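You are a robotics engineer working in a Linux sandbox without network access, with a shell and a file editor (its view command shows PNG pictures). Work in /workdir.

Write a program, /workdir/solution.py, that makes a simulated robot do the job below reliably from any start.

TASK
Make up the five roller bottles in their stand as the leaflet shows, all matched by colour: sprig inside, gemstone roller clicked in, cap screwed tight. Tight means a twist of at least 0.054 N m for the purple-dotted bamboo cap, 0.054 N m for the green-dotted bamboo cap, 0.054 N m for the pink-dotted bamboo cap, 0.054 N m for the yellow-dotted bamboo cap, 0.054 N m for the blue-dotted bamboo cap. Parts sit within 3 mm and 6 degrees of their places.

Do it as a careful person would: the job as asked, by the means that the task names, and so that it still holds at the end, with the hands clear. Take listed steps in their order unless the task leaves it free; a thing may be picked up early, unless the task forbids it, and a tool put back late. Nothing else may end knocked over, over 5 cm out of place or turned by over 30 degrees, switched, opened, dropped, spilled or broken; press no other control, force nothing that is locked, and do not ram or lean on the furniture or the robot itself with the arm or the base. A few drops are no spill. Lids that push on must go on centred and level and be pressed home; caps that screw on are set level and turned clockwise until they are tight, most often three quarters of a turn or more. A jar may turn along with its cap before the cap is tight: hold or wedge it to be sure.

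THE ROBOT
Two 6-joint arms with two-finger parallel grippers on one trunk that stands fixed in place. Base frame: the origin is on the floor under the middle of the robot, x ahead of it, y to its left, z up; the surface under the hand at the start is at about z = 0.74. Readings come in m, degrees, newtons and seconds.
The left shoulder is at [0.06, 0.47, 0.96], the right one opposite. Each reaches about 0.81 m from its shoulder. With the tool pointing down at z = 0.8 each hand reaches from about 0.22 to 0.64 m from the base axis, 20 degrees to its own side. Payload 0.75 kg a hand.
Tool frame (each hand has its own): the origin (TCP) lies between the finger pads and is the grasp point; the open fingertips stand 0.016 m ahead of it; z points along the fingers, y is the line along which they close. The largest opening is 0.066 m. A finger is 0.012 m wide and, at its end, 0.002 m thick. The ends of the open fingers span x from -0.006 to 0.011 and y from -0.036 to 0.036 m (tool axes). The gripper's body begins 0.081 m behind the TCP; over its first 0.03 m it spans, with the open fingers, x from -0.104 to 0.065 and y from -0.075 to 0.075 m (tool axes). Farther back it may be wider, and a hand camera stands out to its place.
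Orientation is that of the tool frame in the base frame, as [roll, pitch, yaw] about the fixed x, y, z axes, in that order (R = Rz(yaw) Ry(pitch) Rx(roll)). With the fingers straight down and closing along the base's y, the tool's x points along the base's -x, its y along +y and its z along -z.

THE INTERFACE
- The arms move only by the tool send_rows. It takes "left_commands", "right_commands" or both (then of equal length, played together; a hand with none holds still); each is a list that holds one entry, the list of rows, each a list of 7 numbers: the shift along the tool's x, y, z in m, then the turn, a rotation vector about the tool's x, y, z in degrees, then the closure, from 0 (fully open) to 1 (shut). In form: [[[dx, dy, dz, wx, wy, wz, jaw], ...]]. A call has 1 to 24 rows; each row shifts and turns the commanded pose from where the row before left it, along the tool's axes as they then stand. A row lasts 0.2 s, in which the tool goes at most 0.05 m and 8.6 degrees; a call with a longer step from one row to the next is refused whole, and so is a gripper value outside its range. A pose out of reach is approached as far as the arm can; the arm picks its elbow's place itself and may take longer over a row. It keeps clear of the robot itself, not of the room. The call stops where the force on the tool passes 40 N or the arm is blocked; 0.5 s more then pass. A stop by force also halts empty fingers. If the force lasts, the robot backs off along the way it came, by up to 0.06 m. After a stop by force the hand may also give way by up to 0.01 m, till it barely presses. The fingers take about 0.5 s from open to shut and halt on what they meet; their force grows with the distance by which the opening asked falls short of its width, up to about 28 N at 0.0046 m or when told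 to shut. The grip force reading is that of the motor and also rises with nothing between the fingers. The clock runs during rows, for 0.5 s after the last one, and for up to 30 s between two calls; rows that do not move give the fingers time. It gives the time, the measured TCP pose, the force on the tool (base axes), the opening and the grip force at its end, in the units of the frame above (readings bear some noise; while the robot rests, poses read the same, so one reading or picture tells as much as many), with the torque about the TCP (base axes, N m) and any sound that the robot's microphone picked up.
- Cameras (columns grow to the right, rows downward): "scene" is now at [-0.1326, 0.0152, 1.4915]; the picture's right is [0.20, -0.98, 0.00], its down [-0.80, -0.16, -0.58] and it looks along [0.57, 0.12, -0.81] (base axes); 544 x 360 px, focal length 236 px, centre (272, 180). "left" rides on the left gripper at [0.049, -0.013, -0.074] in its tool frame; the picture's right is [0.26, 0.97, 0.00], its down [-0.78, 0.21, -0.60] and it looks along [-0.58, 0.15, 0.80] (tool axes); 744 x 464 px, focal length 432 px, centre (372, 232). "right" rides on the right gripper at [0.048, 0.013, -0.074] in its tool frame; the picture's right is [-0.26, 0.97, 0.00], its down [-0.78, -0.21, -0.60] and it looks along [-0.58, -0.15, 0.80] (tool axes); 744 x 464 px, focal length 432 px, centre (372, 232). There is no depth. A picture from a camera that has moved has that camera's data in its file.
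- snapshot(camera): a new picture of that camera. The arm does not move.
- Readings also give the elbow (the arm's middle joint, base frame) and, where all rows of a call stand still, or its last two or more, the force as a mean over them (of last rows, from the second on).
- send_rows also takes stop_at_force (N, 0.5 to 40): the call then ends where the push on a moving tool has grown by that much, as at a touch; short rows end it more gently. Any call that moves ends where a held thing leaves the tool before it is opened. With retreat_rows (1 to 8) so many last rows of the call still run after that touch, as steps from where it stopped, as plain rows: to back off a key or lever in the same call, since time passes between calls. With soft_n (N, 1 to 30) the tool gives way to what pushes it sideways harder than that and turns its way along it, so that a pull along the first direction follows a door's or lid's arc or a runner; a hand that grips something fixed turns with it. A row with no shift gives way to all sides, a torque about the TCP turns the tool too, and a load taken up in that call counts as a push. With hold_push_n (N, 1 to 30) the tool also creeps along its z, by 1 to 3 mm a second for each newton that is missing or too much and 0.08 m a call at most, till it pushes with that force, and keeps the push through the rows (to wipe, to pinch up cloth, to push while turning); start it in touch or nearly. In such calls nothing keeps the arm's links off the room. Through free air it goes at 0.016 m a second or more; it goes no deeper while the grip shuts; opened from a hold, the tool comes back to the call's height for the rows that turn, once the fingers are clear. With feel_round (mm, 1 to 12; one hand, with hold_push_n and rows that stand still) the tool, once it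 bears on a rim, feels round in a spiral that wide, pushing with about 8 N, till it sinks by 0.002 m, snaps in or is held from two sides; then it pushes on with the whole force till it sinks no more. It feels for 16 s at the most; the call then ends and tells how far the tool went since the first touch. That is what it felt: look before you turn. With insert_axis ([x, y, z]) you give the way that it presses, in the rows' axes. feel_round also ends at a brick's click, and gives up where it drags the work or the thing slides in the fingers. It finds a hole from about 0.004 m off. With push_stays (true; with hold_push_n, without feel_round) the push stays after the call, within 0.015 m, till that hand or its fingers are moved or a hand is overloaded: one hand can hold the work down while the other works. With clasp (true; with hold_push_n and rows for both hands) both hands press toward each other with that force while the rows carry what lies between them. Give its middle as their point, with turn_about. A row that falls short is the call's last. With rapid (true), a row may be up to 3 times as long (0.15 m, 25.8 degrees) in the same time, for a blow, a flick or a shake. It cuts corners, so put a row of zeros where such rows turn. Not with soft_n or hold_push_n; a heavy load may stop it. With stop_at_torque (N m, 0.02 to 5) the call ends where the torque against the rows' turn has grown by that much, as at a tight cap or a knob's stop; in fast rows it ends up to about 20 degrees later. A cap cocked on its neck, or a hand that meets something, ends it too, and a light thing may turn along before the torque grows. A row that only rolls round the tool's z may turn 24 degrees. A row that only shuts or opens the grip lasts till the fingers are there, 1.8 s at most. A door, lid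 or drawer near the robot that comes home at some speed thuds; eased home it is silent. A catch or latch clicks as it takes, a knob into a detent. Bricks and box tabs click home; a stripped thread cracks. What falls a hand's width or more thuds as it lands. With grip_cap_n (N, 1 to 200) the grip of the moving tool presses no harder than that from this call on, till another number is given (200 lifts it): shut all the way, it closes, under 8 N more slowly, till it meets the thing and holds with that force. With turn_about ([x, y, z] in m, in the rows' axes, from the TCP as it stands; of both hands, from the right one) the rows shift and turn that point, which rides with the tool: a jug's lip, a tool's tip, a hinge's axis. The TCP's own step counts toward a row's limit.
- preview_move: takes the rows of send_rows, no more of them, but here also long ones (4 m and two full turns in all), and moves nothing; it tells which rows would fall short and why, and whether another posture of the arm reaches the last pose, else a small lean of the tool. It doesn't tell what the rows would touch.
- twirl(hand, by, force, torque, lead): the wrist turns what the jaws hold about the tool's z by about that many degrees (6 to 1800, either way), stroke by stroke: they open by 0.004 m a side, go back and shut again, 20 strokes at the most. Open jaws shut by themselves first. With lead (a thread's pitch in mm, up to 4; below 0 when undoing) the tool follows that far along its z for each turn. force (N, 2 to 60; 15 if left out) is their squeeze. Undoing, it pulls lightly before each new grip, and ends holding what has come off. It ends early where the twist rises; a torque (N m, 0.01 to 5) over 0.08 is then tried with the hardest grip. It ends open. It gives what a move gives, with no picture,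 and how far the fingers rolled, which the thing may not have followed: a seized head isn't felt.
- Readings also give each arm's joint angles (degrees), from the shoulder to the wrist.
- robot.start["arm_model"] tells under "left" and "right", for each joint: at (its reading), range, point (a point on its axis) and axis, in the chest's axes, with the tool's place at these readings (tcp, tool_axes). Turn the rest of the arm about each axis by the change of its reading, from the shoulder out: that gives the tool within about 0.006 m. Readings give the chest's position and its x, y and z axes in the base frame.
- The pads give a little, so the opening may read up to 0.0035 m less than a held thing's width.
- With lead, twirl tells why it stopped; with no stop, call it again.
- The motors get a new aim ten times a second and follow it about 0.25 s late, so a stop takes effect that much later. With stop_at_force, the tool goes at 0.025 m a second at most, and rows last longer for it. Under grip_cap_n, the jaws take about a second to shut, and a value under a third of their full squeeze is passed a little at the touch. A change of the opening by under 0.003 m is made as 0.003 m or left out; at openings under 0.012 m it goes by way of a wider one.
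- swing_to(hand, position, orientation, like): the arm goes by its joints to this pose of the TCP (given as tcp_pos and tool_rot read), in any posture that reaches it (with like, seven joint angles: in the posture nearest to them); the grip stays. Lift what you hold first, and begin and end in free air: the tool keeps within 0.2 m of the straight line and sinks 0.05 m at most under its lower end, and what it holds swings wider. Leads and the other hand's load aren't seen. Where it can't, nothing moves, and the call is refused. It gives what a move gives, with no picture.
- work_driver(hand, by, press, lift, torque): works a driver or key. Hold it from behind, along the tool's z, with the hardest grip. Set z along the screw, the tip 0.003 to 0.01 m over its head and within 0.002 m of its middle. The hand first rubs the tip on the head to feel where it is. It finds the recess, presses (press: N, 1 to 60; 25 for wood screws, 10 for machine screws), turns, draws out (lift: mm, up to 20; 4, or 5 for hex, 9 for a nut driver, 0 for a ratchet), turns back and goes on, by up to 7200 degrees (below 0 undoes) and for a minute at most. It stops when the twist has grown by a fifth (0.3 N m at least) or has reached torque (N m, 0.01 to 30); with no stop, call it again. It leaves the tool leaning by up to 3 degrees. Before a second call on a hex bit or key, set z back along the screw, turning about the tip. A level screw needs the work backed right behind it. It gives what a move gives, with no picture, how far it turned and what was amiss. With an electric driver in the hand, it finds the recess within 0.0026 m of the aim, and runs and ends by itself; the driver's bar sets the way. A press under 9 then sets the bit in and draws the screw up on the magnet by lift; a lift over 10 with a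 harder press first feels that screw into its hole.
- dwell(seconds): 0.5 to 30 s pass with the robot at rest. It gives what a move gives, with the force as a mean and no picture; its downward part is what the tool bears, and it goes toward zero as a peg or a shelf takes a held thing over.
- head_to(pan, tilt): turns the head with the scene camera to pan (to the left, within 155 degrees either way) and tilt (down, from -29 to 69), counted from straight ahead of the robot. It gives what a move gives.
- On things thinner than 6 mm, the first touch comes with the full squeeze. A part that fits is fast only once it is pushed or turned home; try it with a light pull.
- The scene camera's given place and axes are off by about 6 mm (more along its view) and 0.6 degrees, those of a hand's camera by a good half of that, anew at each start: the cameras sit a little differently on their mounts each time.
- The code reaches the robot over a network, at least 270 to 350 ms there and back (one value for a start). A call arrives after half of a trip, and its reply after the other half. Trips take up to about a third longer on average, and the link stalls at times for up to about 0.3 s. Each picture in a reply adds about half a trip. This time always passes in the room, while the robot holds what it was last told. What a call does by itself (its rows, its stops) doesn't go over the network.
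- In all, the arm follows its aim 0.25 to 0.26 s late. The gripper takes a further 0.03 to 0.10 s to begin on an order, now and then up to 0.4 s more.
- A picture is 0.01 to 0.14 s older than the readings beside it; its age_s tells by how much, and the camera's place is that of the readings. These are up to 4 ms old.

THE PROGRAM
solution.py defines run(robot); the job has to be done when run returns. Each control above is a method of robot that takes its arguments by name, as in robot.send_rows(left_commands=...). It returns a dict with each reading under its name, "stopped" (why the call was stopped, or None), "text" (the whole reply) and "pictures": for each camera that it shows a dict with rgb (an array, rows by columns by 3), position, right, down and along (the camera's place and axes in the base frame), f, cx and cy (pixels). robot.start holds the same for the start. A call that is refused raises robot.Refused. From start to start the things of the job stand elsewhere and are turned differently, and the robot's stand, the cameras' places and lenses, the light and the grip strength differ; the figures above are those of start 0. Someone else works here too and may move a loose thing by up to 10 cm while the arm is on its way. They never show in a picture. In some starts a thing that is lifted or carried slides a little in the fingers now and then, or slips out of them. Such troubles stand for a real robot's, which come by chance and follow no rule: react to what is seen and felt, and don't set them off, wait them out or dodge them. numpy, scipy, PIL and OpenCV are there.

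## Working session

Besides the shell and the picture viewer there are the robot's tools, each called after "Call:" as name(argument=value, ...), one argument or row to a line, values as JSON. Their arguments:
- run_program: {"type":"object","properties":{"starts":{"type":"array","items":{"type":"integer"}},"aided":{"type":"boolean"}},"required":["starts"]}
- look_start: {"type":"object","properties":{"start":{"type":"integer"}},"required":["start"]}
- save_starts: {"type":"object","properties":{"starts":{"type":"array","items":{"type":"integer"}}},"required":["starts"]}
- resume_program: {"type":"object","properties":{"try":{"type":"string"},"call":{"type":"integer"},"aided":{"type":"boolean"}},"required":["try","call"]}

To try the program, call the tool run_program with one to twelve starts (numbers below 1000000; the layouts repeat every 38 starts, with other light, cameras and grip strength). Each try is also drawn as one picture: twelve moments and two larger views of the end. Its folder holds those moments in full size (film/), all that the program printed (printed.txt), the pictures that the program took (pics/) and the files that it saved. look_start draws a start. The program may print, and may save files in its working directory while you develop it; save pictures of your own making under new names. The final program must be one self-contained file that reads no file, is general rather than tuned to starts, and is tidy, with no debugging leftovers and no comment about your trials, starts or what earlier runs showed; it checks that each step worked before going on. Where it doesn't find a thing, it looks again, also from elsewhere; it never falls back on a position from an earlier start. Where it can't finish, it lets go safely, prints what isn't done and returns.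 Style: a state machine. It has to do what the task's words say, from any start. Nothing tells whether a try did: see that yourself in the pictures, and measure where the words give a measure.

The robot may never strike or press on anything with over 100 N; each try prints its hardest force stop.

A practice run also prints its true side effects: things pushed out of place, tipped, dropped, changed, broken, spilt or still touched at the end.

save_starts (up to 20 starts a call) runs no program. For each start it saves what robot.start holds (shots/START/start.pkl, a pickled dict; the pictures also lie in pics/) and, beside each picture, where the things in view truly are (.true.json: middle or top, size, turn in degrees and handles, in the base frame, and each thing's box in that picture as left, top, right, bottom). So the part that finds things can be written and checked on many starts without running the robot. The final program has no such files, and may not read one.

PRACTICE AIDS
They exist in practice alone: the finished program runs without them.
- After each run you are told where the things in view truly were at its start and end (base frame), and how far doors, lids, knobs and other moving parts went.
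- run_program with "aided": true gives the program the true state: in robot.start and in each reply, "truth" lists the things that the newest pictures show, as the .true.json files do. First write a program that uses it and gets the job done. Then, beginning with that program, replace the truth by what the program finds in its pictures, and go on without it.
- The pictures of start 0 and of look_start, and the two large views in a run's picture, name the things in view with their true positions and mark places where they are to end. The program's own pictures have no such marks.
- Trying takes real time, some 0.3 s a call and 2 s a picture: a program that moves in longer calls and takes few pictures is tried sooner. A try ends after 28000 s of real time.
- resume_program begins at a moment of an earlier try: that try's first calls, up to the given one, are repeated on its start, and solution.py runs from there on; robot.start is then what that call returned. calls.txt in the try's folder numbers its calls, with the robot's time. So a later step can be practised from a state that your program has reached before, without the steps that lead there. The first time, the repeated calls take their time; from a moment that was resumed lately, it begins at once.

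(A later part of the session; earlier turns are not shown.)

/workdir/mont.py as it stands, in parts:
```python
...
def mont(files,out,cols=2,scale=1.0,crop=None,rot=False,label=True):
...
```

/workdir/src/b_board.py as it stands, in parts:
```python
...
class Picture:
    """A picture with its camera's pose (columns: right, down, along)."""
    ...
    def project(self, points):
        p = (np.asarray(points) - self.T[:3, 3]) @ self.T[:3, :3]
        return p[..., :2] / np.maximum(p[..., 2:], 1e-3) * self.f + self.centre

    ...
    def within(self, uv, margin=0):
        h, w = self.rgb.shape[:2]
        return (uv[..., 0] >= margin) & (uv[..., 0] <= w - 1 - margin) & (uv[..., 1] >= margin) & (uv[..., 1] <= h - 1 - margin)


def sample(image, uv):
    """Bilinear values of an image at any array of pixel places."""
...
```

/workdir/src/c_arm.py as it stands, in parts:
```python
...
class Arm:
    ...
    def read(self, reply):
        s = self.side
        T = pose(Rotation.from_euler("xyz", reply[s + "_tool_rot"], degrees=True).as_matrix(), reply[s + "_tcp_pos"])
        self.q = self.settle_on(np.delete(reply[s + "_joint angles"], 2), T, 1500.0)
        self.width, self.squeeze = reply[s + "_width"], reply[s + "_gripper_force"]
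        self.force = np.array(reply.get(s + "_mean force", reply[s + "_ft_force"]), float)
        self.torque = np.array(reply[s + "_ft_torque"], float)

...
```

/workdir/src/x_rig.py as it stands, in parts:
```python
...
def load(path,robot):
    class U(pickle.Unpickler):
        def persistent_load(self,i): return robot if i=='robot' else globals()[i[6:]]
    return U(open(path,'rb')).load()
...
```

Call:
run_program(
  starts=[0,1,2,3,4,5,6,7,8,9,10,11],
  aided=true,
)

```text
start 0: the program ran to its end; ended at 76 s after 54 calls; force stops 0; side effects: none; picture: runs/024_start0/film.png
truly, at the start (base frame, m): lavender roller bottle middle [0.364, 0.353, 0.784], turned 82.0 degrees; rosemary roller bottle middle [0.614, 0.228, 0.784], turned 82.0 degrees; heather roller bottle middle [0.529, 0.145, 0.793], turned 61.0 degrees; goldenrod roller bottle middle [0.408, 0.192, 0.793], turned 128.0 degrees; goldenrod sprig middle [0.35, 0.265, 0.78], turned -90.0 degrees; cornflower roller bottle middle [0.561, 0.19, 0.793], turned 174.0 degrees; amethyst roller ball middle [0.594, -0.289, 0.747], turned -38.0 degrees; purple-dotted bamboo cap middle [0.482, -0.181, 0.761], turned -63.0 degrees; green-dotted bamboo cap middle [0.492, -0.277, 0.761], turned 45.0 degrees; pink-dotted bamboo cap middle [0.408, -0.273, 0.761], turned -25.0 degrees; yellow-dotted bamboo cap middle [0.547, -0.211, 0.761], turned 98.0 degrees; blue-dotted bamboo cap middle [0.39, -0.175, 0.761], turned -153.0 degrees; roller bottle stand middle [0.465, -0.015, 0.763], turned -90.0 degrees; blue work board middle [0.425, -0.015, 0.753], turned -90.0 degrees; candle cup middle [0.53, 0.445, 0.766], turned -90.0 degrees; candle cup middle [0.61, 0.445, 0.766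], turned -90.0 degrees
truly, at the end (base frame, m): lavender roller bottle middle [0.364, 0.353, 0.784], turned 82.0 degrees; lavender sprig middle [0.35, 0.229, 0.78], turned -90.0 degrees; rosemary roller bottle middle [0.614, 0.228, 0.784], turned 82.0 degrees; rosemary sprig middle [0.35, 0.121, 0.78], turned -90.0 degrees; heather roller bottle middle [0.529, 0.145, 0.793], turned 61.0 degrees; heather sprig middle [0.35, 0.193, 0.78], turned -90.0 degrees; goldenrod roller bottle middle [0.408, 0.192, 0.793], turned 128.0 degrees; goldenrod sprig middle [0.35, 0.265, 0.78], turned -90.0 degrees; cornflower roller bottle middle [0.561, 0.19, 0.793], turned 174.0 degrees; cornflower sprig middle [0.35, 0.157, 0.78], turned -90.0 degrees; amethyst roller ball middle [0.594, -0.289, 0.747], turned -38.0 degrees; purple-dotted bamboo cap middle [0.482, -0.181, 0.761], turned -63.0 degrees; green-dotted bamboo cap middle [0.492, -0.277, 0.761], turned 45.0 degrees; pink-dotted bamboo cap middle [0.408, -0.273, 0.761], turned -25.0 degrees; yellow-dotted bamboo cap middle [0.547, -0.211, 0.761], turned 98.0 degrees; blue-dotted bamboo cap middle [0.39, -0.175, 0.761], turned -153.0 degrees

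start 1: the program ran to its end; ended at 72 s after 54 calls; force stops 0; side effects: none; picture: runs/024_start1/film.png
truly, at the start (base frame, m): lavender roller bottle middle [0.362, 0.292, 0.793], turned -107.0 degrees; lavender sprig middle [0.3, 0.229, 0.78], turned -90.0 degrees; rosemary roller bottle middle [0.484, 0.263, 0.793], turned -27.0 degrees; heather roller bottle middle [0.512, 0.149, 0.793], turned 118.0 degrees; heather sprig middle [0.3, 0.193, 0.78], turned -90.0 degrees; goldenrod roller bottle middle [0.354, 0.139, 0.793], turned -102.0 degrees; goldenrod sprig middle [0.3, 0.265, 0.78], turned -90.0 degrees; cornflower roller bottle middle [0.484, 0.219, 0.793], turned 97.0 degrees; amethyst roller ball middle [0.554, -0.202, 0.747], turned -60.0 degrees; purple-dotted bamboo cap middle [0.509, -0.189, 0.76], turned 44.0 degrees; jade roller ball middle [0.423, -0.32, 0.756], turned -34.0 degrees; green-dotted bamboo cap middle [0.443, -0.28, 0.761], turned -109.0 degrees; pink-dotted bamboo cap middle [0.339, -0.28, 0.761], turned -48.0 degrees; citrine roller ball middle [0.291, -0.389, 0.747], turned -141.0 degrees; yellow-dotted bamboo cap middle [0.434, -0.223, 0.761], turned 74.0 degrees; lapis roller ball middle [0.473, -0.33, 0.756], turned -50.0 degrees
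truly, at the end (base frame, m): lavender roller bottle middle [0.362, 0.292, 0.793], turned -107.0 degrees; lavender sprig middle [0.3, 0.229, 0.78], turned -90.0 degrees; rosemary roller bottle middle [0.484, 0.263, 0.793], turned -27.0 degrees; rosemary sprig middle [0.3, 0.121, 0.78], turned -90.0 degrees; heather roller bottle middle [0.512, 0.149, 0.793], turned 118.0 degrees; heather sprig middle [0.3, 0.193, 0.78], turned -90.0 degrees; goldenrod roller bottle middle [0.354, 0.139, 0.793], turned -102.0 degrees; goldenrod sprig middle [0.3, 0.265, 0.78], turned -90.0 degrees; cornflower roller bottle middle [0.484, 0.219, 0.793], turned 97.0 degrees; cornflower sprig middle [0.3, 0.157, 0.78], turned -90.0 degrees; amethyst roller ball middle [0.554, -0.202, 0.747], turned -60.0 degrees; purple-dotted bamboo cap middle [0.509, -0.189, 0.76], turned 44.0 degrees; green-dotted bamboo cap middle [0.443, -0.28, 0.761], turned -109.0 degrees; pink-dotted bamboo cap middle [0.339, -0.28, 0.761], turned -48.0 degrees; yellow-dotted bamboo cap middle [0.434, -0.223, 0.761], turned 74.0 degrees; lapis roller ball middle [0.473, -0.33, 0.756], turned -50.0 degrees

start 2: the program ran to its end; ended at 76 s after 54 calls; force stops 0; side effects: none; picture: runs/024_start2/film.png
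truly, at the start (base frame, m): lavender roller bottle middle [0.344, 0.287, 0.793], turned 69.0 degrees; lavender sprig middle [0.3, 0.279, 0.78], turned -90.0 degrees; rosemary roller bottle middle [0.475, 0.414, 0.752], turned -180.0 degrees; rosemary sprig middle [0.3, 0.171, 0.78], turned -90.0 degrees; heather roller bottle middle [0.475, 0.137, 0.793], turned 163.0 degrees; heather sprig middle [0.3, 0.243, 0.78], turned -90.0 degrees; goldenrod roller bottle middle [0.412, 0.244, 0.793], turned -1.0 degrees; goldenrod sprig middle [0.3, 0.315, 0.78], turned -90.0 degrees; cornflower roller bottle middle [0.485, 0.297, 0.793], turned -61.0 degrees; cornflower sprig middle [0.3, 0.207, 0.78], turned -90.0 degrees; amethyst roller ball middle [0.291, 0.134, 0.756], turned -152.0 degrees; purple-dotted bamboo cap middle [0.436, -0.143, 0.76], turned 73.0 degrees; jade roller ball middle [0.499, -0.214, 0.756], turned 13.0 degrees; green-dotted bamboo cap middle [0.501, -0.282, 0.76], turned -34.0 degrees; rose quartz roller ball middle [0.531, -0.106, 0.747], turned 107.0 degrees; pink-dotted bamboo cap middle [0.395, -0.215, 0.764], turned -90.0 degrees
truly, at the end (base frame, m): lavender roller bottle middle [0.344, 0.287, 0.793], turned 69.0 degrees; lavender sprig middle [0.3, 0.279, 0.78], turned -90.0 degrees; rosemary roller bottle middle [0.475, 0.414, 0.752], turned -180.0 degrees; rosemary sprig middle [0.3, 0.171, 0.78], turned -90.0 degrees; heather roller bottle middle [0.475, 0.137, 0.793], turned 163.0 degrees; heather sprig middle [0.3, 0.243, 0.78], turned -90.0 degrees; goldenrod roller bottle middle [0.412, 0.244, 0.793], turned -1.0 degrees; goldenrod sprig middle [0.3, 0.315, 0.78], turned -90.0 degrees; cornflower roller bottle middle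 [0.485, 0.297, 0.793], turned -61.0 degrees; cornflower sprig middle [0.3, 0.207, 0.78], turned -90.0 degrees; amethyst roller ball middle [0.291, 0.134, 0.756], turned -152.0 degrees; purple-dotted bamboo cap middle [0.436, -0.143, 0.76], turned 73.0 degrees; jade roller ball middle [0.499, -0.214, 0.756], turned 13.0 degrees; green-dotted bamboo cap middle [0.501, -0.282, 0.76], turned -34.0 degrees; rose quartz roller ball middle [0.531, -0.106, 0.747], turned 107.0 degrees; pink-dotted bamboo cap middle [0.395, -0.215, 0.764], turned -90.0 degrees

start 3: the program ran to its end; ended at 75 s after 54 calls; force stops 0; side effects: none; picture: runs/024_start3/film.png
truly, at the start (base frame, m): lavender roller bottle middle [0.442, 0.253, 0.793], turned 170.0 degrees; lavender sprig middle [0.4, 0.179, 0.78], turned -90.0 degrees; rosemary roller bottle middle [0.559, 0.224, 0.793], turned -109.0 degrees; rosemary sprig middle [0.4, 0.071, 0.78], turned -90.0 degrees; heather roller bottle middle [0.607, 0.097, 0.793], turned 148.0 degrees; heather sprig middle [0.4, 0.143, 0.78], turned -90.0 degrees; goldenrod roller bottle middle [0.443, 0.119, 0.793], turned -111.0 degrees; goldenrod sprig middle [0.4, 0.215, 0.78], turned -90.0 degrees; cornflower roller bottle middle [0.598, 0.144, 0.793], turned -45.0 degrees; cornflower sprig middle [0.4, 0.107, 0.78], turned -90.0 degrees; amethyst roller ball middle [0.314, -0.097, 0.747], turned -166.0 degrees; purple-dotted bamboo cap middle [0.58, -0.22, 0.76], turned 27.0 degrees; jade roller ball middle [0.321, -0.03, 0.747], turned 111.0 degrees; green-dotted bamboo cap middle [0.552, -0.322, 0.761], turned 6.0 degrees; rose quartz roller ball middle [0.662, -0.306, 0.747], turned -45.0 degrees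; pink-dotted bamboo cap middle [0.501, -0.358, 0.761], turned -59.0 degrees
truly, at the end (base frame, m): lavender roller bottle middle [0.442, 0.253, 0.793], turned 170.0 degrees; lavender sprig middle [0.4, 0.179, 0.78], turned -90.0 degrees; rosemary roller bottle middle [0.559, 0.224, 0.793], turned -109.0 degrees; rosemary sprig middle [0.4, 0.071, 0.78], turned -90.0 degrees; heather roller bottle middle [0.607, 0.097, 0.793], turned 148.0 degrees; heather sprig middle [0.4, 0.143, 0.78], turned -90.0 degrees; goldenrod roller bottle middle [0.443, 0.119, 0.793], turned -111.0 degrees; goldenrod sprig middle [0.4, 0.215, 0.78], turned -90.0 degrees; cornflower roller bottle middle [0.598, 0.144, 0.793], turned -45.0 degrees; cornflower sprig middle [0.4, 0.107, 0.78], turned -90.0 degrees; purple-dotted bamboo cap middle [0.58, -0.22, 0.76], turned 27.0 degrees; green-dotted bamboo cap middle [0.552, -0.322, 0.761], turned 6.0 degrees; rose quartz roller ball middle [0.662, -0.306, 0.747], turned -45.0 degrees; pink-dotted bamboo cap middle [0.501, -0.358, 0.761], turned -59.0 degrees; citrine roller ball middle [0.368, 0.048, 0.756], turned 131.0 degrees; yellow-dotted bamboo cap middle [0.588, -0.268, 0.761], turned -9.0 degrees

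start 4: the program ran to its end; ended at 78 s after 54 calls; force stops 0; side effects: none; picture: runs/024_start4/film.png
truly, at the start (base frame, m): lavender roller bottle middle [0.426, 0.357, 0.793], turned -15.0 degrees; lavender sprig middle [0.35, 0.329, 0.78], turned -90.0 degrees; rosemary roller bottle middle [0.539, 0.39, 0.793], turned 92.0 degrees; heather roller bottle middle [0.538, 0.262, 0.793], turned 115.0 degrees; goldenrod roller bottle middle [0.44, 0.275, 0.793], turned -77.0 degrees; goldenrod sprig middle [0.35, 0.365, 0.78], turned -90.0 degrees; cornflower roller bottle middle [0.505, 0.318, 0.793], turned 101.0 degrees; amethyst roller ball middle [0.546, -0.175, 0.756], turned 65.0 degrees; purple-dotted bamboo cap middle [0.552, -0.063, 0.76], turned 65.0 degrees; jade roller ball middle [0.357, -0.256, 0.747], turned -90.0 degrees; green-dotted bamboo cap middle [0.543, -0.279, 0.752], turned -91.0 degrees; pink-dotted bamboo cap middle [0.404, -0.22, 0.761], turned -14.0 degrees; citrine roller ball middle [0.4, 0.128, 0.756], turned 103.0 degrees; yellow-dotted bamboo cap middle [0.5, -0.132, 0.761], turned 108.0 degrees; blue-dotted bamboo cap middle [0.47, -0.073, 0.761], turned -130.0 degrees; roller bottle stand middle [0.465, 0.085, 0.763], turned -90.0 degrees
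truly, at the end (base frame, m): lavender roller bottle middle [0.426, 0.357, 0.793], turned -15.0 degrees; lavender sprig middle [0.35, 0.329, 0.78], turned -90.0 degrees; rosemary roller bottle middle [0.539, 0.39, 0.793], turned 92.0 degrees; rosemary sprig middle [0.35, 0.221, 0.78], turned -90.0 degrees; heather roller bottle middle [0.538, 0.262, 0.793], turned 115.0 degrees; heather sprig middle [0.35, 0.293, 0.78], turned -90.0 degrees; goldenrod roller bottle middle [0.44, 0.275, 0.793], turned -77.0 degrees; goldenrod sprig middle [0.35, 0.365, 0.78], turned -90.0 degrees; cornflower roller bottle middle [0.505, 0.318, 0.793], turned 101.0 degrees; cornflower sprig middle [0.35, 0.257, 0.78], turned -90.0 degrees; amethyst roller ball middle [0.546, -0.175, 0.756], turned 65.0 degrees; purple-dotted bamboo cap middle [0.552, -0.063, 0.76], turned 65.0 degrees; green-dotted bamboo cap middle [0.543, -0.279, 0.752], turned -91.0 degrees; pink-dotted bamboo cap middle [0.404, -0.22, 0.761], turned -14.0 degrees; citrine roller ball middle [0.4, 0.128, 0.756], turned 103.0 degrees; yellow-dotted bamboo cap middle [0.5, -0.132, 0.761], turned 108.0 degrees

start 5: the program ran to its end; ended at 74 s after 54 calls; force stops 0; side effects: none; picture: runs/024_start5/film.png
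truly, at the start (base frame, m): lavender roller bottle middle [0.528, 0.321, 0.793], turned -93.0 degrees; lavender sprig middle [0.4, 0.279, 0.78], turned -90.0 degrees; rosemary roller bottle middle [0.611, 0.305, 0.793], turned -12.0 degrees; rosemary sprig middle [0.4, 0.171, 0.78], turned -90.0 degrees; heather roller bottle middle [0.608, 0.176, 0.793], turned 22.0 degrees; heather sprig middle [0.4, 0.243, 0.78], turned -90.0 degrees; goldenrod roller bottle middle [0.465, 0.199, 0.793], turned -110.0 degrees; goldenrod sprig middle [0.4, 0.315, 0.78], turned -90.0 degrees; cornflower roller bottle middle [0.611, 0.228, 0.793], turned -162.0 degrees; cornflower sprig middle [0.4, 0.207, 0.78], turned -90.0 degrees; amethyst roller ball middle [0.447, -0.184, 0.756], turned 169.0 degrees; purple-dotted bamboo cap middle [0.612, -0.123, 0.76], turned -113.0 degrees; jade roller ball middle [0.405, -0.325, 0.747], turned -70.0 degrees; green-dotted bamboo cap middle [0.585, -0.231, 0.761], turned -56.0 degrees; rose quartz roller ball middle [0.529, 0.188, 0.756], turned 77.0 degrees; pink-dotted bamboo cap middle [0.455, -0.232, 0.761], turned 95.0 degrees
truly, at the end (base frame, m): lavender roller bottle middle [0.528, 0.321, 0.793], turned -93.0 degrees; lavender sprig middle [0.4, 0.279, 0.78], turned -90.0 degrees; rosemary roller bottle middle [0.611, 0.305, 0.793], turned -12.0 degrees; rosemary sprig middle [0.4, 0.171, 0.78], turned -90.0 degrees; heather roller bottle middle [0.608, 0.176, 0.793], turned 22.0 degrees; heather sprig middle [0.4, 0.243, 0.78], turned -90.0 degrees; goldenrod roller bottle middle [0.465, 0.199, 0.793], turned -110.0 degrees; goldenrod sprig middle [0.4, 0.315, 0.78], turned -90.0 degrees; cornflower roller bottle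 middle [0.611, 0.228, 0.793], turned -162.0 degrees; cornflower sprig middle [0.4, 0.207, 0.78], turned -90.0 degrees; amethyst roller ball middle [0.447, -0.184, 0.756], turned 169.0 degrees; purple-dotted bamboo cap middle [0.612, -0.123, 0.76], turned -113.0 degrees; green-dotted bamboo cap middle [0.585, -0.231, 0.761], turned -56.0 degrees; rose quartz roller ball middle [0.529, 0.188, 0.756], turned 77.0 degrees; pink-dotted bamboo cap middle [0.455, -0.232, 0.761], turned 95.0 degrees; citrine roller ball middle [0.528, -0.303, 0.747], turned -136.0 degrees

start 6: the program ran to its end; ended at 77 s after 54 calls; force stops 0; side effects: none; picture: runs/024_start6/film.png
truly, at the start (base frame, m): lavender roller bottle middle [0.385, 0.274, 0.793], turned -144.0 degrees; lavender sprig middle [0.35, 0.229, 0.78], turned -90.0 degrees; rosemary roller bottle middle [0.496, 0.287, 0.793], turned 131.0 degrees; rosemary sprig middle [0.35, 0.121, 0.78], turned -90.0 degrees; heather roller bottle middle [0.546, 0.135, 0.793], turned -1.0 degrees; heather sprig middle [0.35, 0.193, 0.78], turned -90.0 degrees; goldenrod roller bottle middle [0.455, 0.156, 0.793], turned 101.0 degrees; goldenrod sprig middle [0.35, 0.265, 0.78], turned -90.0 degrees; cornflower roller bottle middle [0.52, 0.205, 0.793], turned -66.0 degrees; cornflower sprig middle [0.35, 0.157, 0.78], turned -90.0 degrees; amethyst roller ball middle [0.344, 0.081, 0.756], turned -124.0 degrees; purple-dotted bamboo cap middle [0.522, -0.19, 0.76], turned -13.0 degrees; jade roller ball middle [0.473, -0.323, 0.756], turned 149.0 degrees; green-dotted bamboo cap middle [0.604, -0.361, 0.752], turned 159.0 degrees; rose quartz roller ball middle [0.409, -0.038, 0.756],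 turned -162.0 degrees; pink-dotted bamboo cap middle [0.419, -0.288, 0.761], turned -33.0 degrees
truly, at the end (base frame, m): lavender roller bottle middle [0.385, 0.274, 0.793], turned -144.0 degrees; lavender sprig middle [0.35, 0.229, 0.78], turned -90.0 degrees; rosemary roller bottle middle [0.496, 0.287, 0.793], turned 131.0 degrees; rosemary sprig middle [0.35, 0.121, 0.78], turned -90.0 degrees; heather roller bottle middle [0.546, 0.135, 0.793], turned -1.0 degrees; heather sprig middle [0.35, 0.193, 0.78], turned -90.0 degrees; goldenrod roller bottle middle [0.455, 0.156, 0.793], turned 101.0 degrees; cornflower roller bottle middle [0.52, 0.205, 0.793], turned -66.0 degrees; cornflower sprig middle [0.35, 0.157, 0.78], turned -90.0 degrees; amethyst roller ball middle [0.344, 0.081, 0.756], turned -124.0 degrees; purple-dotted bamboo cap middle [0.522, -0.19, 0.76], turned -13.0 degrees; jade roller ball middle [0.473, -0.323, 0.756], turned 149.0 degrees; green-dotted bamboo cap middle [0.604, -0.361, 0.752], turned 159.0 degrees; pink-dotted bamboo cap middle [0.419, -0.288, 0.761], turned -33.0 degrees; yellow-dotted bamboo cap middle [0.54, -0.28, 0.761], turned 174.0 degrees; blue-dotted bamboo cap middle [0.462, -0.265, 0.761], turned 69.0 degrees

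start 7: the program ran to its end; ended at 77 s after 54 calls; force stops 0; side effects: none; picture: runs/024_start7/film.png
truly, at the start (base frame, m): lavender roller bottle middle [0.483, 0.424, 0.793], turned 63.0 degrees; lavender sprig middle [0.4, 0.379, 0.78], turned -90.0 degrees; rosemary roller bottle middle [0.535, 0.407, 0.793], turned 84.0 degrees; rosemary sprig middle [0.4, 0.271, 0.78], turned -90.0 degrees; heather roller bottle middle [0.575, 0.231, 0.793], turned -2.0 degrees; heather sprig middle [0.4, 0.343, 0.78], turned -90.0 degrees; goldenrod roller bottle middle [0.461, 0.339, 0.793], turned -35.0 degrees; goldenrod sprig middle [0.4, 0.415, 0.78], turned -90.0 degrees; cornflower roller bottle middle [0.57, 0.355, 0.793], turned -66.0 degrees; cornflower sprig middle [0.4, 0.307, 0.78], turned -90.0 degrees; purple-dotted bamboo cap middle [0.552, -0.046, 0.76], turned -3.0 degrees; green-dotted bamboo cap middle [0.549, -0.121, 0.761], turned 98.0 degrees; pink-dotted bamboo cap middle [0.495, -0.115, 0.764], turned -90.0 degrees; citrine roller ball middle [0.629, -0.197, 0.747], turned 46.0 degrees; yellow-dotted bamboo cap middle [0.593, -0.095, 0.761], turned 153.0 degrees; blue-dotted bamboo cap middle [0.451, -0.05, 0.761], turned -129.0 degrees
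truly, at the end (base frame, m): lavender roller bottle middle [0.483, 0.424, 0.793], turned 63.0 degrees; lavender sprig middle [0.4, 0.379, 0.78], turned -90.0 degrees; rosemary roller bottle middle [0.535, 0.407, 0.793], turned 84.0 degrees; rosemary sprig middle [0.4, 0.271, 0.78], turned -90.0 degrees; heather roller bottle middle [0.575, 0.231, 0.793], turned -2.0 degrees; heather sprig middle [0.4, 0.343, 0.78], turned -90.0 degrees; goldenrod roller bottle middle [0.461, 0.339, 0.793], turned -35.0 degrees; goldenrod sprig middle [0.4, 0.415, 0.78], turned -90.0 degrees; cornflower roller bottle middle [0.57, 0.355, 0.793], turned -66.0 degrees; cornflower sprig middle [0.4, 0.307, 0.78], turned -90.0 degrees; amethyst roller ball middle [0.458, -0.161, 0.756], turned -137.0 degrees; purple-dotted bamboo cap middle [0.552, -0.046, 0.76], turned -3.0 degrees; green-dotted bamboo cap middle [0.549, -0.121, 0.761], turned 98.0 degrees; pink-dotted bamboo cap middle [0.495, -0.115, 0.764], turned -90.0 degrees; citrine roller ball middle [0.629, -0.197, 0.747], turned 46.0 degrees; yellow-dotted bamboo cap middle [0.593, -0.095, 0.761], turned 153.0 degrees

start 8: the program ran to its end; ended at 75 s after 54 calls; force stops 0; side effects: none; picture: runs/024_start8/film.png
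truly, at the start (base frame, m): lavender roller bottle middle [0.502, 0.33, 0.793], turned 62.0 degrees; lavender sprig middle [0.4, 0.279, 0.78], turned -90.0 degrees; rosemary roller bottle middle [0.552, 0.339, 0.793], turned 3.0 degrees; rosemary sprig middle [0.4, 0.171, 0.78], turned -90.0 degrees; heather roller bottle middle [0.56, 0.2, 0.793], turned -88.0 degrees; heather sprig middle [0.4, 0.243, 0.78], turned -90.0 degrees; goldenrod roller bottle middle [0.443, 0.192, 0.793], turned 46.0 degrees; goldenrod sprig middle [0.4, 0.315, 0.78], turned -90.0 degrees; cornflower roller bottle middle [0.606, 0.235, 0.793], turned -177.0 degrees; cornflower sprig middle [0.4, 0.207, 0.78], turned -90.0 degrees; purple-dotted bamboo cap middle [0.603, -0.127, 0.76], turned 60.0 degrees; jade roller ball middle [0.351, -0.149, 0.756], turned 112.0 degrees; green-dotted bamboo cap middle [0.609, -0.233, 0.76], turned 73.0 degrees; pink-dotted bamboo cap middle [0.439, -0.254, 0.761], turned 80.0 degrees; citrine roller ball middle [0.302, -0.268, 0.747], turned 172.0 degrees; yellow-dotted bamboo cap middle [0.545, -0.149, 0.761], turned 84.0 degrees
truly, at the end (base frame, m): lavender roller bottle middle [0.502, 0.33, 0.793], turned 62.0 degrees; lavender sprig middle [0.4, 0.279, 0.78], turned -90.0 degrees; rosemary roller bottle middle [0.552, 0.339, 0.793], turned 3.0 degrees; rosemary sprig middle [0.4, 0.171, 0.78], turned -90.0 degrees; heather roller bottle middle [0.56, 0.2, 0.793], turned -88.0 degrees; heather sprig middle [0.4, 0.243, 0.78], turned -90.0 degrees; goldenrod roller bottle middle [0.443, 0.192, 0.793], turned 46.0 degrees; goldenrod sprig middle [0.4, 0.315, 0.78], turned -90.0 degrees; cornflower roller bottle middle [0.606, 0.235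, 0.793], turned -177.0 degrees; cornflower sprig middle [0.4, 0.207, 0.78], turned -90.0 degrees; purple-dotted bamboo cap middle [0.603, -0.127, 0.76], turned 60.0 degrees; green-dotted bamboo cap middle [0.609, -0.233, 0.76], turned 73.0 degrees; rose quartz roller ball middle [0.52, -0.295, 0.747], turned -116.0 degrees; pink-dotted bamboo cap middle [0.439, -0.254, 0.761], turned 80.0 degrees; yellow-dotted bamboo cap middle [0.545, -0.149, 0.761], turned 84.0 degrees; blue-dotted bamboo cap middle [0.458, -0.131, 0.761], turned -60.0 degrees

start 9: the program ran to its end; ended at 76 s after 54 calls; force stops 0; side effects: none; picture: runs/024_start9/film.png
truly, at the start (base frame, m): lavender roller bottle middle [0.389, 0.427, 0.793], turned 5.0 degrees; rosemary roller bottle middle [0.432, 0.513, 0.751], turned 180.0 degrees; heather roller bottle middle [0.485, 0.261, 0.793], turned 4.0 degrees; goldenrod roller bottle middle [0.381, 0.305, 0.793], turned 40.0 degrees; cornflower roller bottle middle [0.498, 0.335, 0.793], turned 66.0 degrees; amethyst roller ball middle [0.41, -0.009, 0.756], turned 41.0 degrees; purple-dotted bamboo cap middle [0.481, -0.055, 0.761], turned 94.0 degrees; green-dotted bamboo cap middle [0.474, -0.209, 0.755], turned -112.0 degrees; rose quartz roller ball middle [0.541, -0.017, 0.747], turned -28.0 degrees; pink-dotted bamboo cap middle [0.396, -0.148, 0.761], turned -44.0 degrees; yellow-dotted bamboo cap middle [0.453, -0.134, 0.761], turned -12.0 degrees; lapis roller ball middle [0.558, -0.15, 0.747], turned 25.0 degrees; blue-dotted bamboo cap middle [0.406, -0.095, 0.761], turned -14.0 degrees; roller bottle stand middle [0.415, 0.135, 0.763], turned -90.0 degrees; blue work board middle [0.375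, 0.135, 0.753], turned -90.0 degrees; candle cup middle [0.48, 0.595, 0.766], turned -90.0 degrees
truly, at the end (base frame, m): lavender roller bottle middle [0.389, 0.427, 0.793], turned 5.0 degrees; lavender sprig middle [0.3, 0.379, 0.78], turned -90.0 degrees; rosemary roller bottle middle [0.432, 0.513, 0.751], turned 180.0 degrees; rosemary sprig middle [0.3, 0.271, 0.78], turned -90.0 degrees; heather roller bottle middle [0.485, 0.261, 0.793], turned 4.0 degrees; heather sprig middle [0.3, 0.343, 0.78], turned -90.0 degrees; goldenrod roller bottle middle [0.381, 0.305, 0.793], turned 40.0 degrees; goldenrod sprig middle [0.3, 0.415, 0.78], turned -90.0 degrees; cornflower roller bottle middle [0.498, 0.335, 0.793], turned 66.0 degrees; cornflower sprig middle [0.3, 0.307, 0.78], turned -90.0 degrees; amethyst roller ball middle [0.41, -0.009, 0.756], turned 41.0 degrees; purple-dotted bamboo cap middle [0.481, -0.055, 0.761], turned 94.0 degrees; green-dotted bamboo cap middle [0.474, -0.209, 0.755], turned -112.0 degrees; rose quartz roller ball middle [0.541, -0.017, 0.747], turned -28.0 degrees; pink-dotted bamboo cap middle [0.396, -0.148, 0.761], turned -44.0 degrees; yellow-dotted bamboo cap middle [0.453, -0.134, 0.761], turned -12.0 degrees

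start 10: the program ran to its end; ended at 80 s after 54 calls; force stops 0; side effects: none; picture: runs/024_start10/film.png
truly, at the start (base frame, m): lavender roller bottle middle [0.462, 0.314, 0.793], turned 164.0 degrees; rosemary roller bottle middle [0.582, 0.405, 0.752], turned -178.0 degrees; heather roller bottle middle [0.61, 0.154, 0.793], turned 153.0 degrees; goldenrod roller bottle middle [0.483, 0.202, 0.793], turned 109.0 degrees; cornflower roller bottle middle [0.57, 0.255, 0.793], turned -66.0 degrees; amethyst roller ball middle [0.375, -0.016, 0.756], turned -141.0 degrees; purple-dotted bamboo cap middle [0.56, -0.13, 0.764], turned -90.0 degrees; jade roller ball middle [0.375, -0.268, 0.756], turned -150.0 degrees; green-dotted bamboo cap middle [0.57, -0.304, 0.751], turned -105.0 degrees; rose quartz roller ball middle [0.3, -0.145, 0.747], turned -127.0 degrees; pink-dotted bamboo cap middle [0.458, -0.195, 0.761], turned 25.0 degrees; yellow-dotted bamboo cap middle [0.605, -0.149, 0.76], turned -56.0 degrees; blue-dotted bamboo cap middle [0.487, -0.115, 0.761], turned -6.0 degrees; blue work board middle [0.475, 0.035, 0.753], turned -90.0 degrees; roller bottle stand middle [0.515, 0.035, 0.763], turned -90.0 degrees; candle cup middle [0.58, 0.495, 0.766], turned -90.0 degrees
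truly, at the end (base frame, m): lavender roller bottle middle [0.462, 0.314, 0.793], turned 164.0 degrees; lavender sprig middle [0.4, 0.279, 0.78], turned -90.0 degrees; rosemary roller bottle middle [0.582, 0.405, 0.752], turned -178.0 degrees; rosemary sprig middle [0.4, 0.171, 0.78], turned -90.0 degrees; heather roller bottle middle [0.61, 0.154, 0.793], turned 153.0 degrees; heather sprig middle [0.4, 0.243, 0.78], turned -90.0 degrees; goldenrod roller bottle middle [0.483, 0.202, 0.793], turned 109.0 degrees; goldenrod sprig middle [0.4, 0.315, 0.78], turned -90.0 degrees; cornflower roller bottle middle [0.57, 0.255, 0.793], turned -66.0 degrees; cornflower sprig middle [0.4, 0.207, 0.78], turned -90.0 degrees; purple-dotted bamboo cap middle [0.56, -0.13, 0.764], turned -90.0 degrees; green-dotted bamboo cap middle [0.57, -0.304, 0.751], turned -105.0 degrees; pink-dotted bamboo cap middle [0.458, -0.195, 0.761], turned 25.0 degrees; yellow-dotted bamboo cap middle [0.605, -0.149, 0.76], turned -56.0 degrees; lapis roller ball middle [0.553, -0.324, 0.747], turned 131.0 degrees; blue-dotted bamboo cap middle [0.487, -0.115, 0.761], turned -6.0 degrees

start 11: the program ran to its end; ended at 75 s after 54 calls; force stops 0; side effects: none; picture: runs/024_start11/film.png
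truly, at the start (base frame, m): lavender roller bottle middle [0.489, 0.402, 0.793], turned -8.0 degrees; lavender sprig middle [0.4, 0.379, 0.78], turned -90.0 degrees; rosemary roller bottle middle [0.582, 0.427, 0.793], turned 83.0 degrees; rosemary sprig middle [0.4, 0.271, 0.78], turned -90.0 degrees; heather roller bottle middle [0.582, 0.27, 0.793], turned 45.0 degrees; heather sprig middle [0.4, 0.343, 0.78], turned -90.0 degrees; goldenrod roller bottle middle [0.528, 0.304, 0.793], turned 130.0 degrees; goldenrod sprig middle [0.4, 0.415, 0.78], turned -90.0 degrees; cornflower roller bottle middle [0.611, 0.379, 0.793], turned -57.0 degrees; cornflower sprig middle [0.4, 0.307, 0.78], turned -90.0 degrees; amethyst roller ball middle [0.451, 0.172, 0.756], turned -102.0 degrees; purple-dotted bamboo cap middle [0.587, -0.027, 0.761], turned -45.0 degrees; jade roller ball middle [0.439, -0.134, 0.756], turned -91.0 degrees; green-dotted bamboo cap middle [0.549, -0.232, 0.752], turned -178.0 degrees; rose quartz roller ball middle [0.533, -0.083, 0.756], turned -74.0 degrees; pink-dotted bamboo cap middle [0.493, -0.201, 0.752], turned -91.0 degrees
truly, at the end (base frame, m): lavender roller bottle middle [0.489, 0.402, 0.793], turned -8.0 degrees; lavender sprig middle [0.4, 0.379, 0.78], turned -90.0 degrees; rosemary roller bottle middle [0.582, 0.427, 0.793], turned 83.0 degrees; rosemary sprig middle [0.4, 0.271, 0.78], turned -90.0 degrees; heather roller bottle middle [0.582, 0.27, 0.793], turned 45.0 degrees; heather sprig middle [0.4, 0.343, 0.78], turned -90.0 degrees; goldenrod roller bottle middle [0.528, 0.304, 0.793], turned 130.0 degrees; goldenrod sprig middle [0.4, 0.415, 0.78], turned -90.0 degrees; cornflower roller bottle middle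 [0.611, 0.379, 0.793], turned -57.0 degrees; cornflower sprig middle [0.4, 0.307, 0.78], turned -90.0 degrees; purple-dotted bamboo cap middle [0.587, -0.027, 0.761], turned -45.0 degrees; jade roller ball middle [0.439, -0.134, 0.756], turned -91.0 degrees; green-dotted bamboo cap middle [0.549, -0.232, 0.752], turned -178.0 degrees; rose quartz roller ball middle [0.533, -0.083, 0.756], turned -74.0 degrees; pink-dotted bamboo cap middle [0.493, -0.201, 0.752], turned -91.0 degrees; citrine roller ball middle [0.53, -0.123, 0.756], turned -75.0 degrees
```

```bash
cd /workdir; cat > dev.py <<'E'
import pickle,cv2,numpy as np,glob,json,sys,os,time
for _f in ('a_kin','b_board','c_arm','d_shape','e_see','f_plan'):
    if os.path.exists(f'/workdir/src/{_f}.py'): exec(compile(open(f'/workdir/src/{_f}.py').read(),_f,'exec'))
from mont import mont
np.set_printoptions(precision=2,suppress=True,linewidth=200)
def mk(d):
    p=Picture.__new__(Picture);p.__dict__.update(d);return p
def pics_of(path):
    s=pickle.load(open(path,'rb'));return s,[mk(d) for d in s['pics']]
def survey(n):
    d=sorted(os.path.dirname(f) for f in glob.glob(f'/workdir/runs/*_start{n}/survey.pkl'))[-1];s,ps=pics_of(d+'/survey.pkl')
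    for p in ps: p.rgb=cv2.imread(f'{d}/pics/{p.n:03d}_{p.side}.png')[:,:,::-1].copy()
    o=np.array([*s['origin'],0.749]);s['true']={k:(np.array(t['centre'])-o,t['yaw'],t['tilt'],t['size']) for k,t in s['truth'].items()}
    return s,ps
def top(p,z=0.0,px=0.001,lo=(-0.22,-0.5),hi=(0.28,0.5)):
    a,b=np.meshgrid(np.arange(hi[0],lo[0],-px),np.arange(hi[1],lo[1],-px),indexing='ij');uv=p.project(np.stack([a,b,0*a+z],-1))
    return sample(p.rgb,uv),p.within(uv)
def ortho(p,c,half=0.03,px=0.0002):
    a,b=np.meshgrid(np.arange(half,-half,-px),np.arange(half,-half,-px),indexing='ij')
    im=sample(p.rgb,p.project(np.stack([c[0]+a,c[1]+b,0*a+c[2]],-1)))[:,:,::-1].copy()
    n=im.shape[0]//2;cv2.drawMarker(im,(n,n),(0,0,255),cv2.MARKER_CROSS,8,1);return im
E
python - <<'E'
from dev import *
for n in range(12):
    s,ps=survey(n);print(n,len(ps),s['origin'],[(len(c[2]),round(float(np.median(c[3])),1),round(float(c[3].max()),1),c[0][15:17].round(0).tolist()) for c in s['cal'].values()],len(s['true']),[k for k in s['true'] if not any(w in k for w in('roller','bamboo','sprig','board'))])
E
grep -l -E "refused|no view|STOP" runs/024*/log.txt
```

```text
[ WARN:0@0.235] global loadsave.cpp:275 findDecoder imread_('/workdir/runs/024_start0/pics/010_left.png'): can't open/read file: check file path/integrity
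Traceback (most recent call last):
  File "<stdin>", line 3, in <module>
  File "/workdir/dev.py", line 12, in survey
    for p in ps: p.rgb=cv2.imread(f'{d}/pics/{p.n:03d}_{p.side}.png')[:,:,::-1].copy()
                       ~~~~~~~~~~~~~~~~~~~~~~~~~~~~~~~~~~~~~~~~~~~~~~^^^^^^^^^^
TypeError: 'NoneType' object is not subscriptable
```

```bash
cd /workdir; ls runs/024_start0 runs/024_start0/pics | tr '\n' ' '; du -sh runs/024_start0; cat runs/024_start0/log.txt | cut -c1-200 | head -50
```

```text
runs/024_start0: calls.txt ck_54.pkl film film.png log.txt pics printed.txt solution.py survey.pkl  runs/024_start0/pics: 000_left.json 000_left.png 000_right.json 000_right.png 000_scene.json 000_scene.png 004_scene.json 004_scene.png 006_left.json 006_left.png 008_left.json 008_left.png 011_left.json 011_left.png 013_left.json 013_left.png 015_left.json 015_left.png 018_left.json 018_left.png 021_left.json 021_left.png 023_left.json 023_left.png 026_left.json 026_left.png 028_left.json 028_left.png 031_left.json 031_left.png 033_left.json 033_left.png 037_right.json 037_right.png 039_right.json 039_right.png 042_right.json 042_right.png 044_right.json 044_right.png 047_right.json 047_right.png 049_right.json 049_right.png 052_right.json 052_right.png 054_right.json 054_right.png 057_right.json 057_right.png 059_right.json 059_right.png 062_right.json 062_right.png 064_right.json 064_right.png 17M	runs/024_start0
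board [ 0.42 -0.01  0.75] 0.7613324504666064
6 left view [ 46.  21.  80.  -0.  91. -15.] [-0.07  0.18  0.22] 1
8 left view [28.  9. 97. 14. 88.  7.] [-0.08  0.28  0.23] 2
10 left view [28. 13. 92.  5. 80. 22.] [-0.02  0.28  0.21] 3
12 left view [ 40.  25.  79. -17.  74. -53.] [0.04 0.22 0.19] 4
14 left view [ 71.  38.  58. -29.  95. -59.] [-0.11  0.05  0.21] 5
16 left view [ 34.  12. 106.  42.  71.  37.] [-0.12  0.17  0.19] 6
18 left view [ 52.   1. 117. -31.  84. -48.] [-0.12  0.34  0.21] 6
20 left view [  46.   16.  107.  -35.   37. -132.] [0.01 0.19 0.15] 7
22 left view [  4.   2. 115.  36.  64.  32.] [-0.02  0.35  0.2 ] 8
24 left view [27. 39. 54.  7. 98. -8.] [0.07 0.24 0.19] 9
26 left view [ 36.  21.  92.   4.  65. -78.] [-0.01  0.21  0.15] 10
28 left view [ 48.   1. 125.  16.  33.  65.] [-0.13  0.18  0.15] 11
left [ 0.28 -0.08  0.2  -1.13  0.32 -0.39 -0.22 -0.09 -0.06 -1.14  1.32  4.93  0.1  -0.07 -0.07 -0.8   8.63 -0.33] [1.41 0.58 2.38 2.01 0.98 1.01 0.18 1.55 2.05 2.12 0.88] [0.89 0.11 0.06 0.03 0.03 0.
31 right view [ 45.  19.  83.   0.  90. -15.] [-0.07 -0.17  0.22] 1
33 right view [ 22.   6. 101.  17.  88.   5.] [-0.08 -0.28  0.23] 2
35 right view [24. 12. 95.  8. 79. 21.] [-0.02 -0.27  0.2 ] 3
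37 right view [ 36.  23.  84. -15.  73. -52.] [ 0.04 -0.21  0.19] 4
39 right view [ 67.  33.  69. -26.  92. -56.] [-0.11 -0.05  0.2 ] 5
41 right view [ 29.   9. 112.  45.  70.  35.] [-0.13 -0.17  0.19] 6
43 right view [ 45.   0. 119. -28.  85. -47.] [-0.12 -0.34  0.2 ] 7
45 right view [  42.   14.  109.  -34.   39. -130.] [ 0.02 -0.19  0.15] 8
47 right view [ -1.   2. 117.  39.  63.  31.] [-0.02 -0.35  0.19] 9
49 right view [22. 36. 61.  9. 96. -8.] [ 0.07 -0.24  0.19] 10
51 right view [ 32.  18.  97.   7.  65. -79.] [-0.02 -0.21  0.15] 11
53 right view [ 44.  -1. 128.  17.  33.  67.] [-0.13 -0.17  0.15] 12
right [ 0.86 -0.22  0.05 -3.38 -1.58 -0.69  0.3  -0.37 -0.32 -0.19  0.59 -3.74 -0.2   0.18  0.21 -7.57 12.17 -0.24] [1.4  1.5  1.92 2.1  1.63 0.93 2.73 1.54 1.31 2.31 1.88 1.74] [0.89 0.1  0.06 0.03 0
checkpoint 54
```

```bash
cd /workdir; python - <<'E'
import re
s=open('dev.py').read()
s=s.replace("""    for p in ps: p.rgb=cv2.imread(f'{d}/pics/{p.n:03d}_{p.side}.png')[:,:,::-1].copy()""","""    fs=[f for f in sorted(glob.glob(d+'/pics/*.png')) if '000_' not in f and 'scene' not in f]
    for p,f in zip(ps,fs): assert p.side in f;p.rgb=cv2.imread(f)[:,:,::-1].copy()""")
open('dev.py','w').write(s)
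E
head -16 runs/024_start0/calls.txt | tr '\n' ';'; python - <<'E'
from dev import *
ims=[]
for n in range(12):
    s,ps=survey(n);print(n,len(ps),s['origin'],[(len(c[2]),round(float(np.median(c[3])),1),round(float(c[3].max()),1),c[0][15:17].round(0).tolist()) for c in s['cal'].values()],len(s['true']),[k for k in s['true'] if not any(w in k for w in('roller','bamboo','sprig','board'))])
    L=[]
    for p in ps:
        im,ok=top(p,0,0.002);ok&=im.max(-1)>62;im=im.astype(np.float32);im[~ok]=np.nan;L.append(im)
    import warnings;warnings.simplefilter('ignore')
    ims.append(np.nan_to_num(np.nanmedian(L,0)).astype(np.uint8)[:,:,::-1].copy())
mont(ims,'v/m.png',3)
E
grep -l -E "refused|no view|STOP" runs/024*/log.txt
```

```text
1 1.6 s swing_to;2 3.5 s swing_to;3 4.9 s head_to;4 5.4 s snapshot;5 7.7 s swing_to;6 8.0 s snapshot;7 9.8 s swing_to;8 10.1 s snapshot;9 11.7 s swing_to;10 12.0 s snapshot;11 14.3 s swing_to;12 14.6 s snapshot;13 16.6 s swing_to;14 17.0 s snapshot;15 19.9 s swing_to;16 20.2 s snapshot;0 24 [ 0.42 -0.01] [(11, 1.4, 2.4, [-1.0, 9.0]), (12, 1.7, 2.7, [-8.0, 12.0])] 26 ['candle cup', 'drip dish', 'cream candle']
1 24 [ 0.38 -0.01] [(12, 2.2, 10.9, [8.0, -17.0]), (12, 1.5, 2.9, [26.0, -18.0])] 23 ['candle cup']
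2 24 [0.38 0.04] [(10, 2.5, 15.7, [-10.0, 0.0]), (12, 1.4, 2.6, [-10.0, -5.0])] 23 ['candle cup']
3 24 [ 0.47 -0.07] [(11, 1.5, 22.9, [4.0, 2.0]), (12, 1.2, 2.0, [1.0, -1.0])] 20 []
4 24 [0.42 0.09] [(11, 2.1, 3.4, [10.0, -2.0]), (11, 2.0, 107.0, [9.0, -7.0])] 23 ['candle cup']
5 24 [0.47 0.04] [(11, 2.3, 4.0, [-6.0, -4.0]), (12, 2.0, 3.9, [-5.0, 1.0])] 23 ['candle cup']
6 24 [ 0.42 -0.01] [(10, 1.9, 21.3, [-5.0, -5.0]), (12, 1.8, 2.5, [-9.0, -5.0])] 23 ['candle cup']
7 24 [0.47 0.14] [(11, 1.8, 2.7, [17.0, 9.0]), (12, 1.7, 3.9, [6.0, 7.0])] 25 ['candle cup', 'drip dish']
8 24 [0.47 0.04] [(9, 1.5, 4.5, [0.0, -10.0]), (12, 1.9, 4.3, [-1.0, -8.0])] 24 ['candle cup', 'drip dish']
9 24 [0.38 0.14] [(12, 2.3, 16.8, [38.0, 4.0]), (12, 2.2, 2.6, [-1.0, 6.0])] 24 ['candle cup']
10 24 [0.47 0.04] [(11, 1.9, 3.2, [-12.0, -1.0]), (12, 2.2, 7.4, [0.0, 4.0])] 25 ['candle cup', 'drip dish']
11 24 [0.47 0.14] [(12, 1.9, 22.7, [-25.0, -17.0]), (12, 1.5, 2.9, [9.0, -13.0])] 23 ['candle cup']
```

View /workdir/v/m.png

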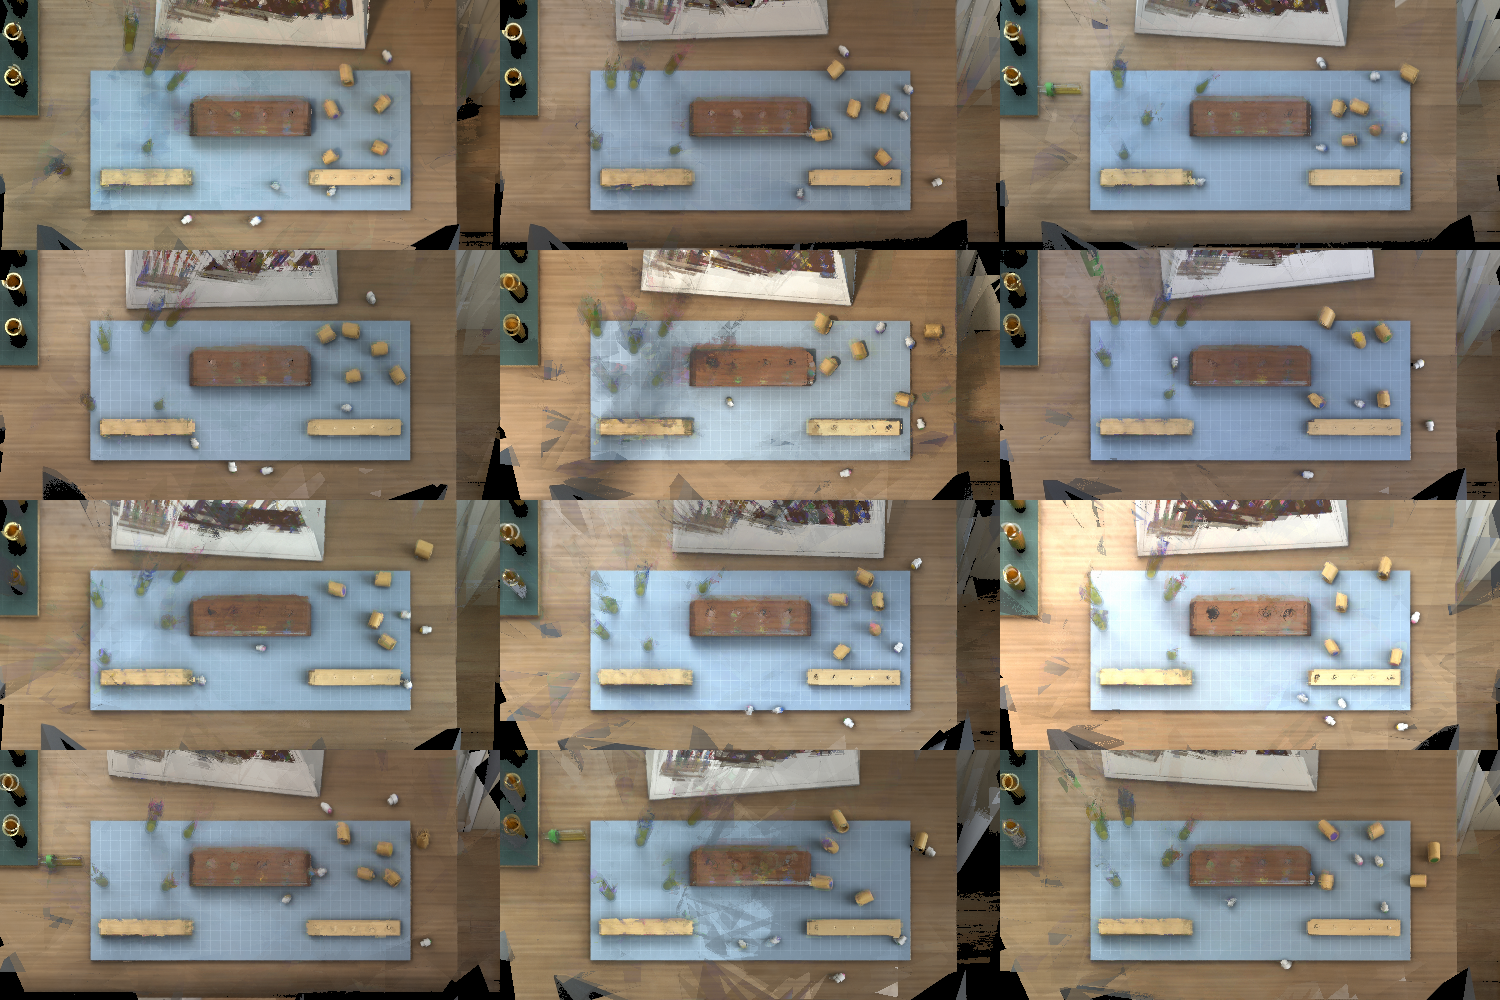

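```bash
cd /workdir; python - <<'E'
from dev import *
ims=[]
for n,ks in ((8,(1,13,17)),(4,(1,13,14)),(10,(2,14,16))):
    s,ps=survey(n);ims+=[ps[k].rgb[::-1,::-1,::-1].copy() for k in ks]
mont(ims,'v/m.png',3,0.75)
E
```

```text
(no output)
```

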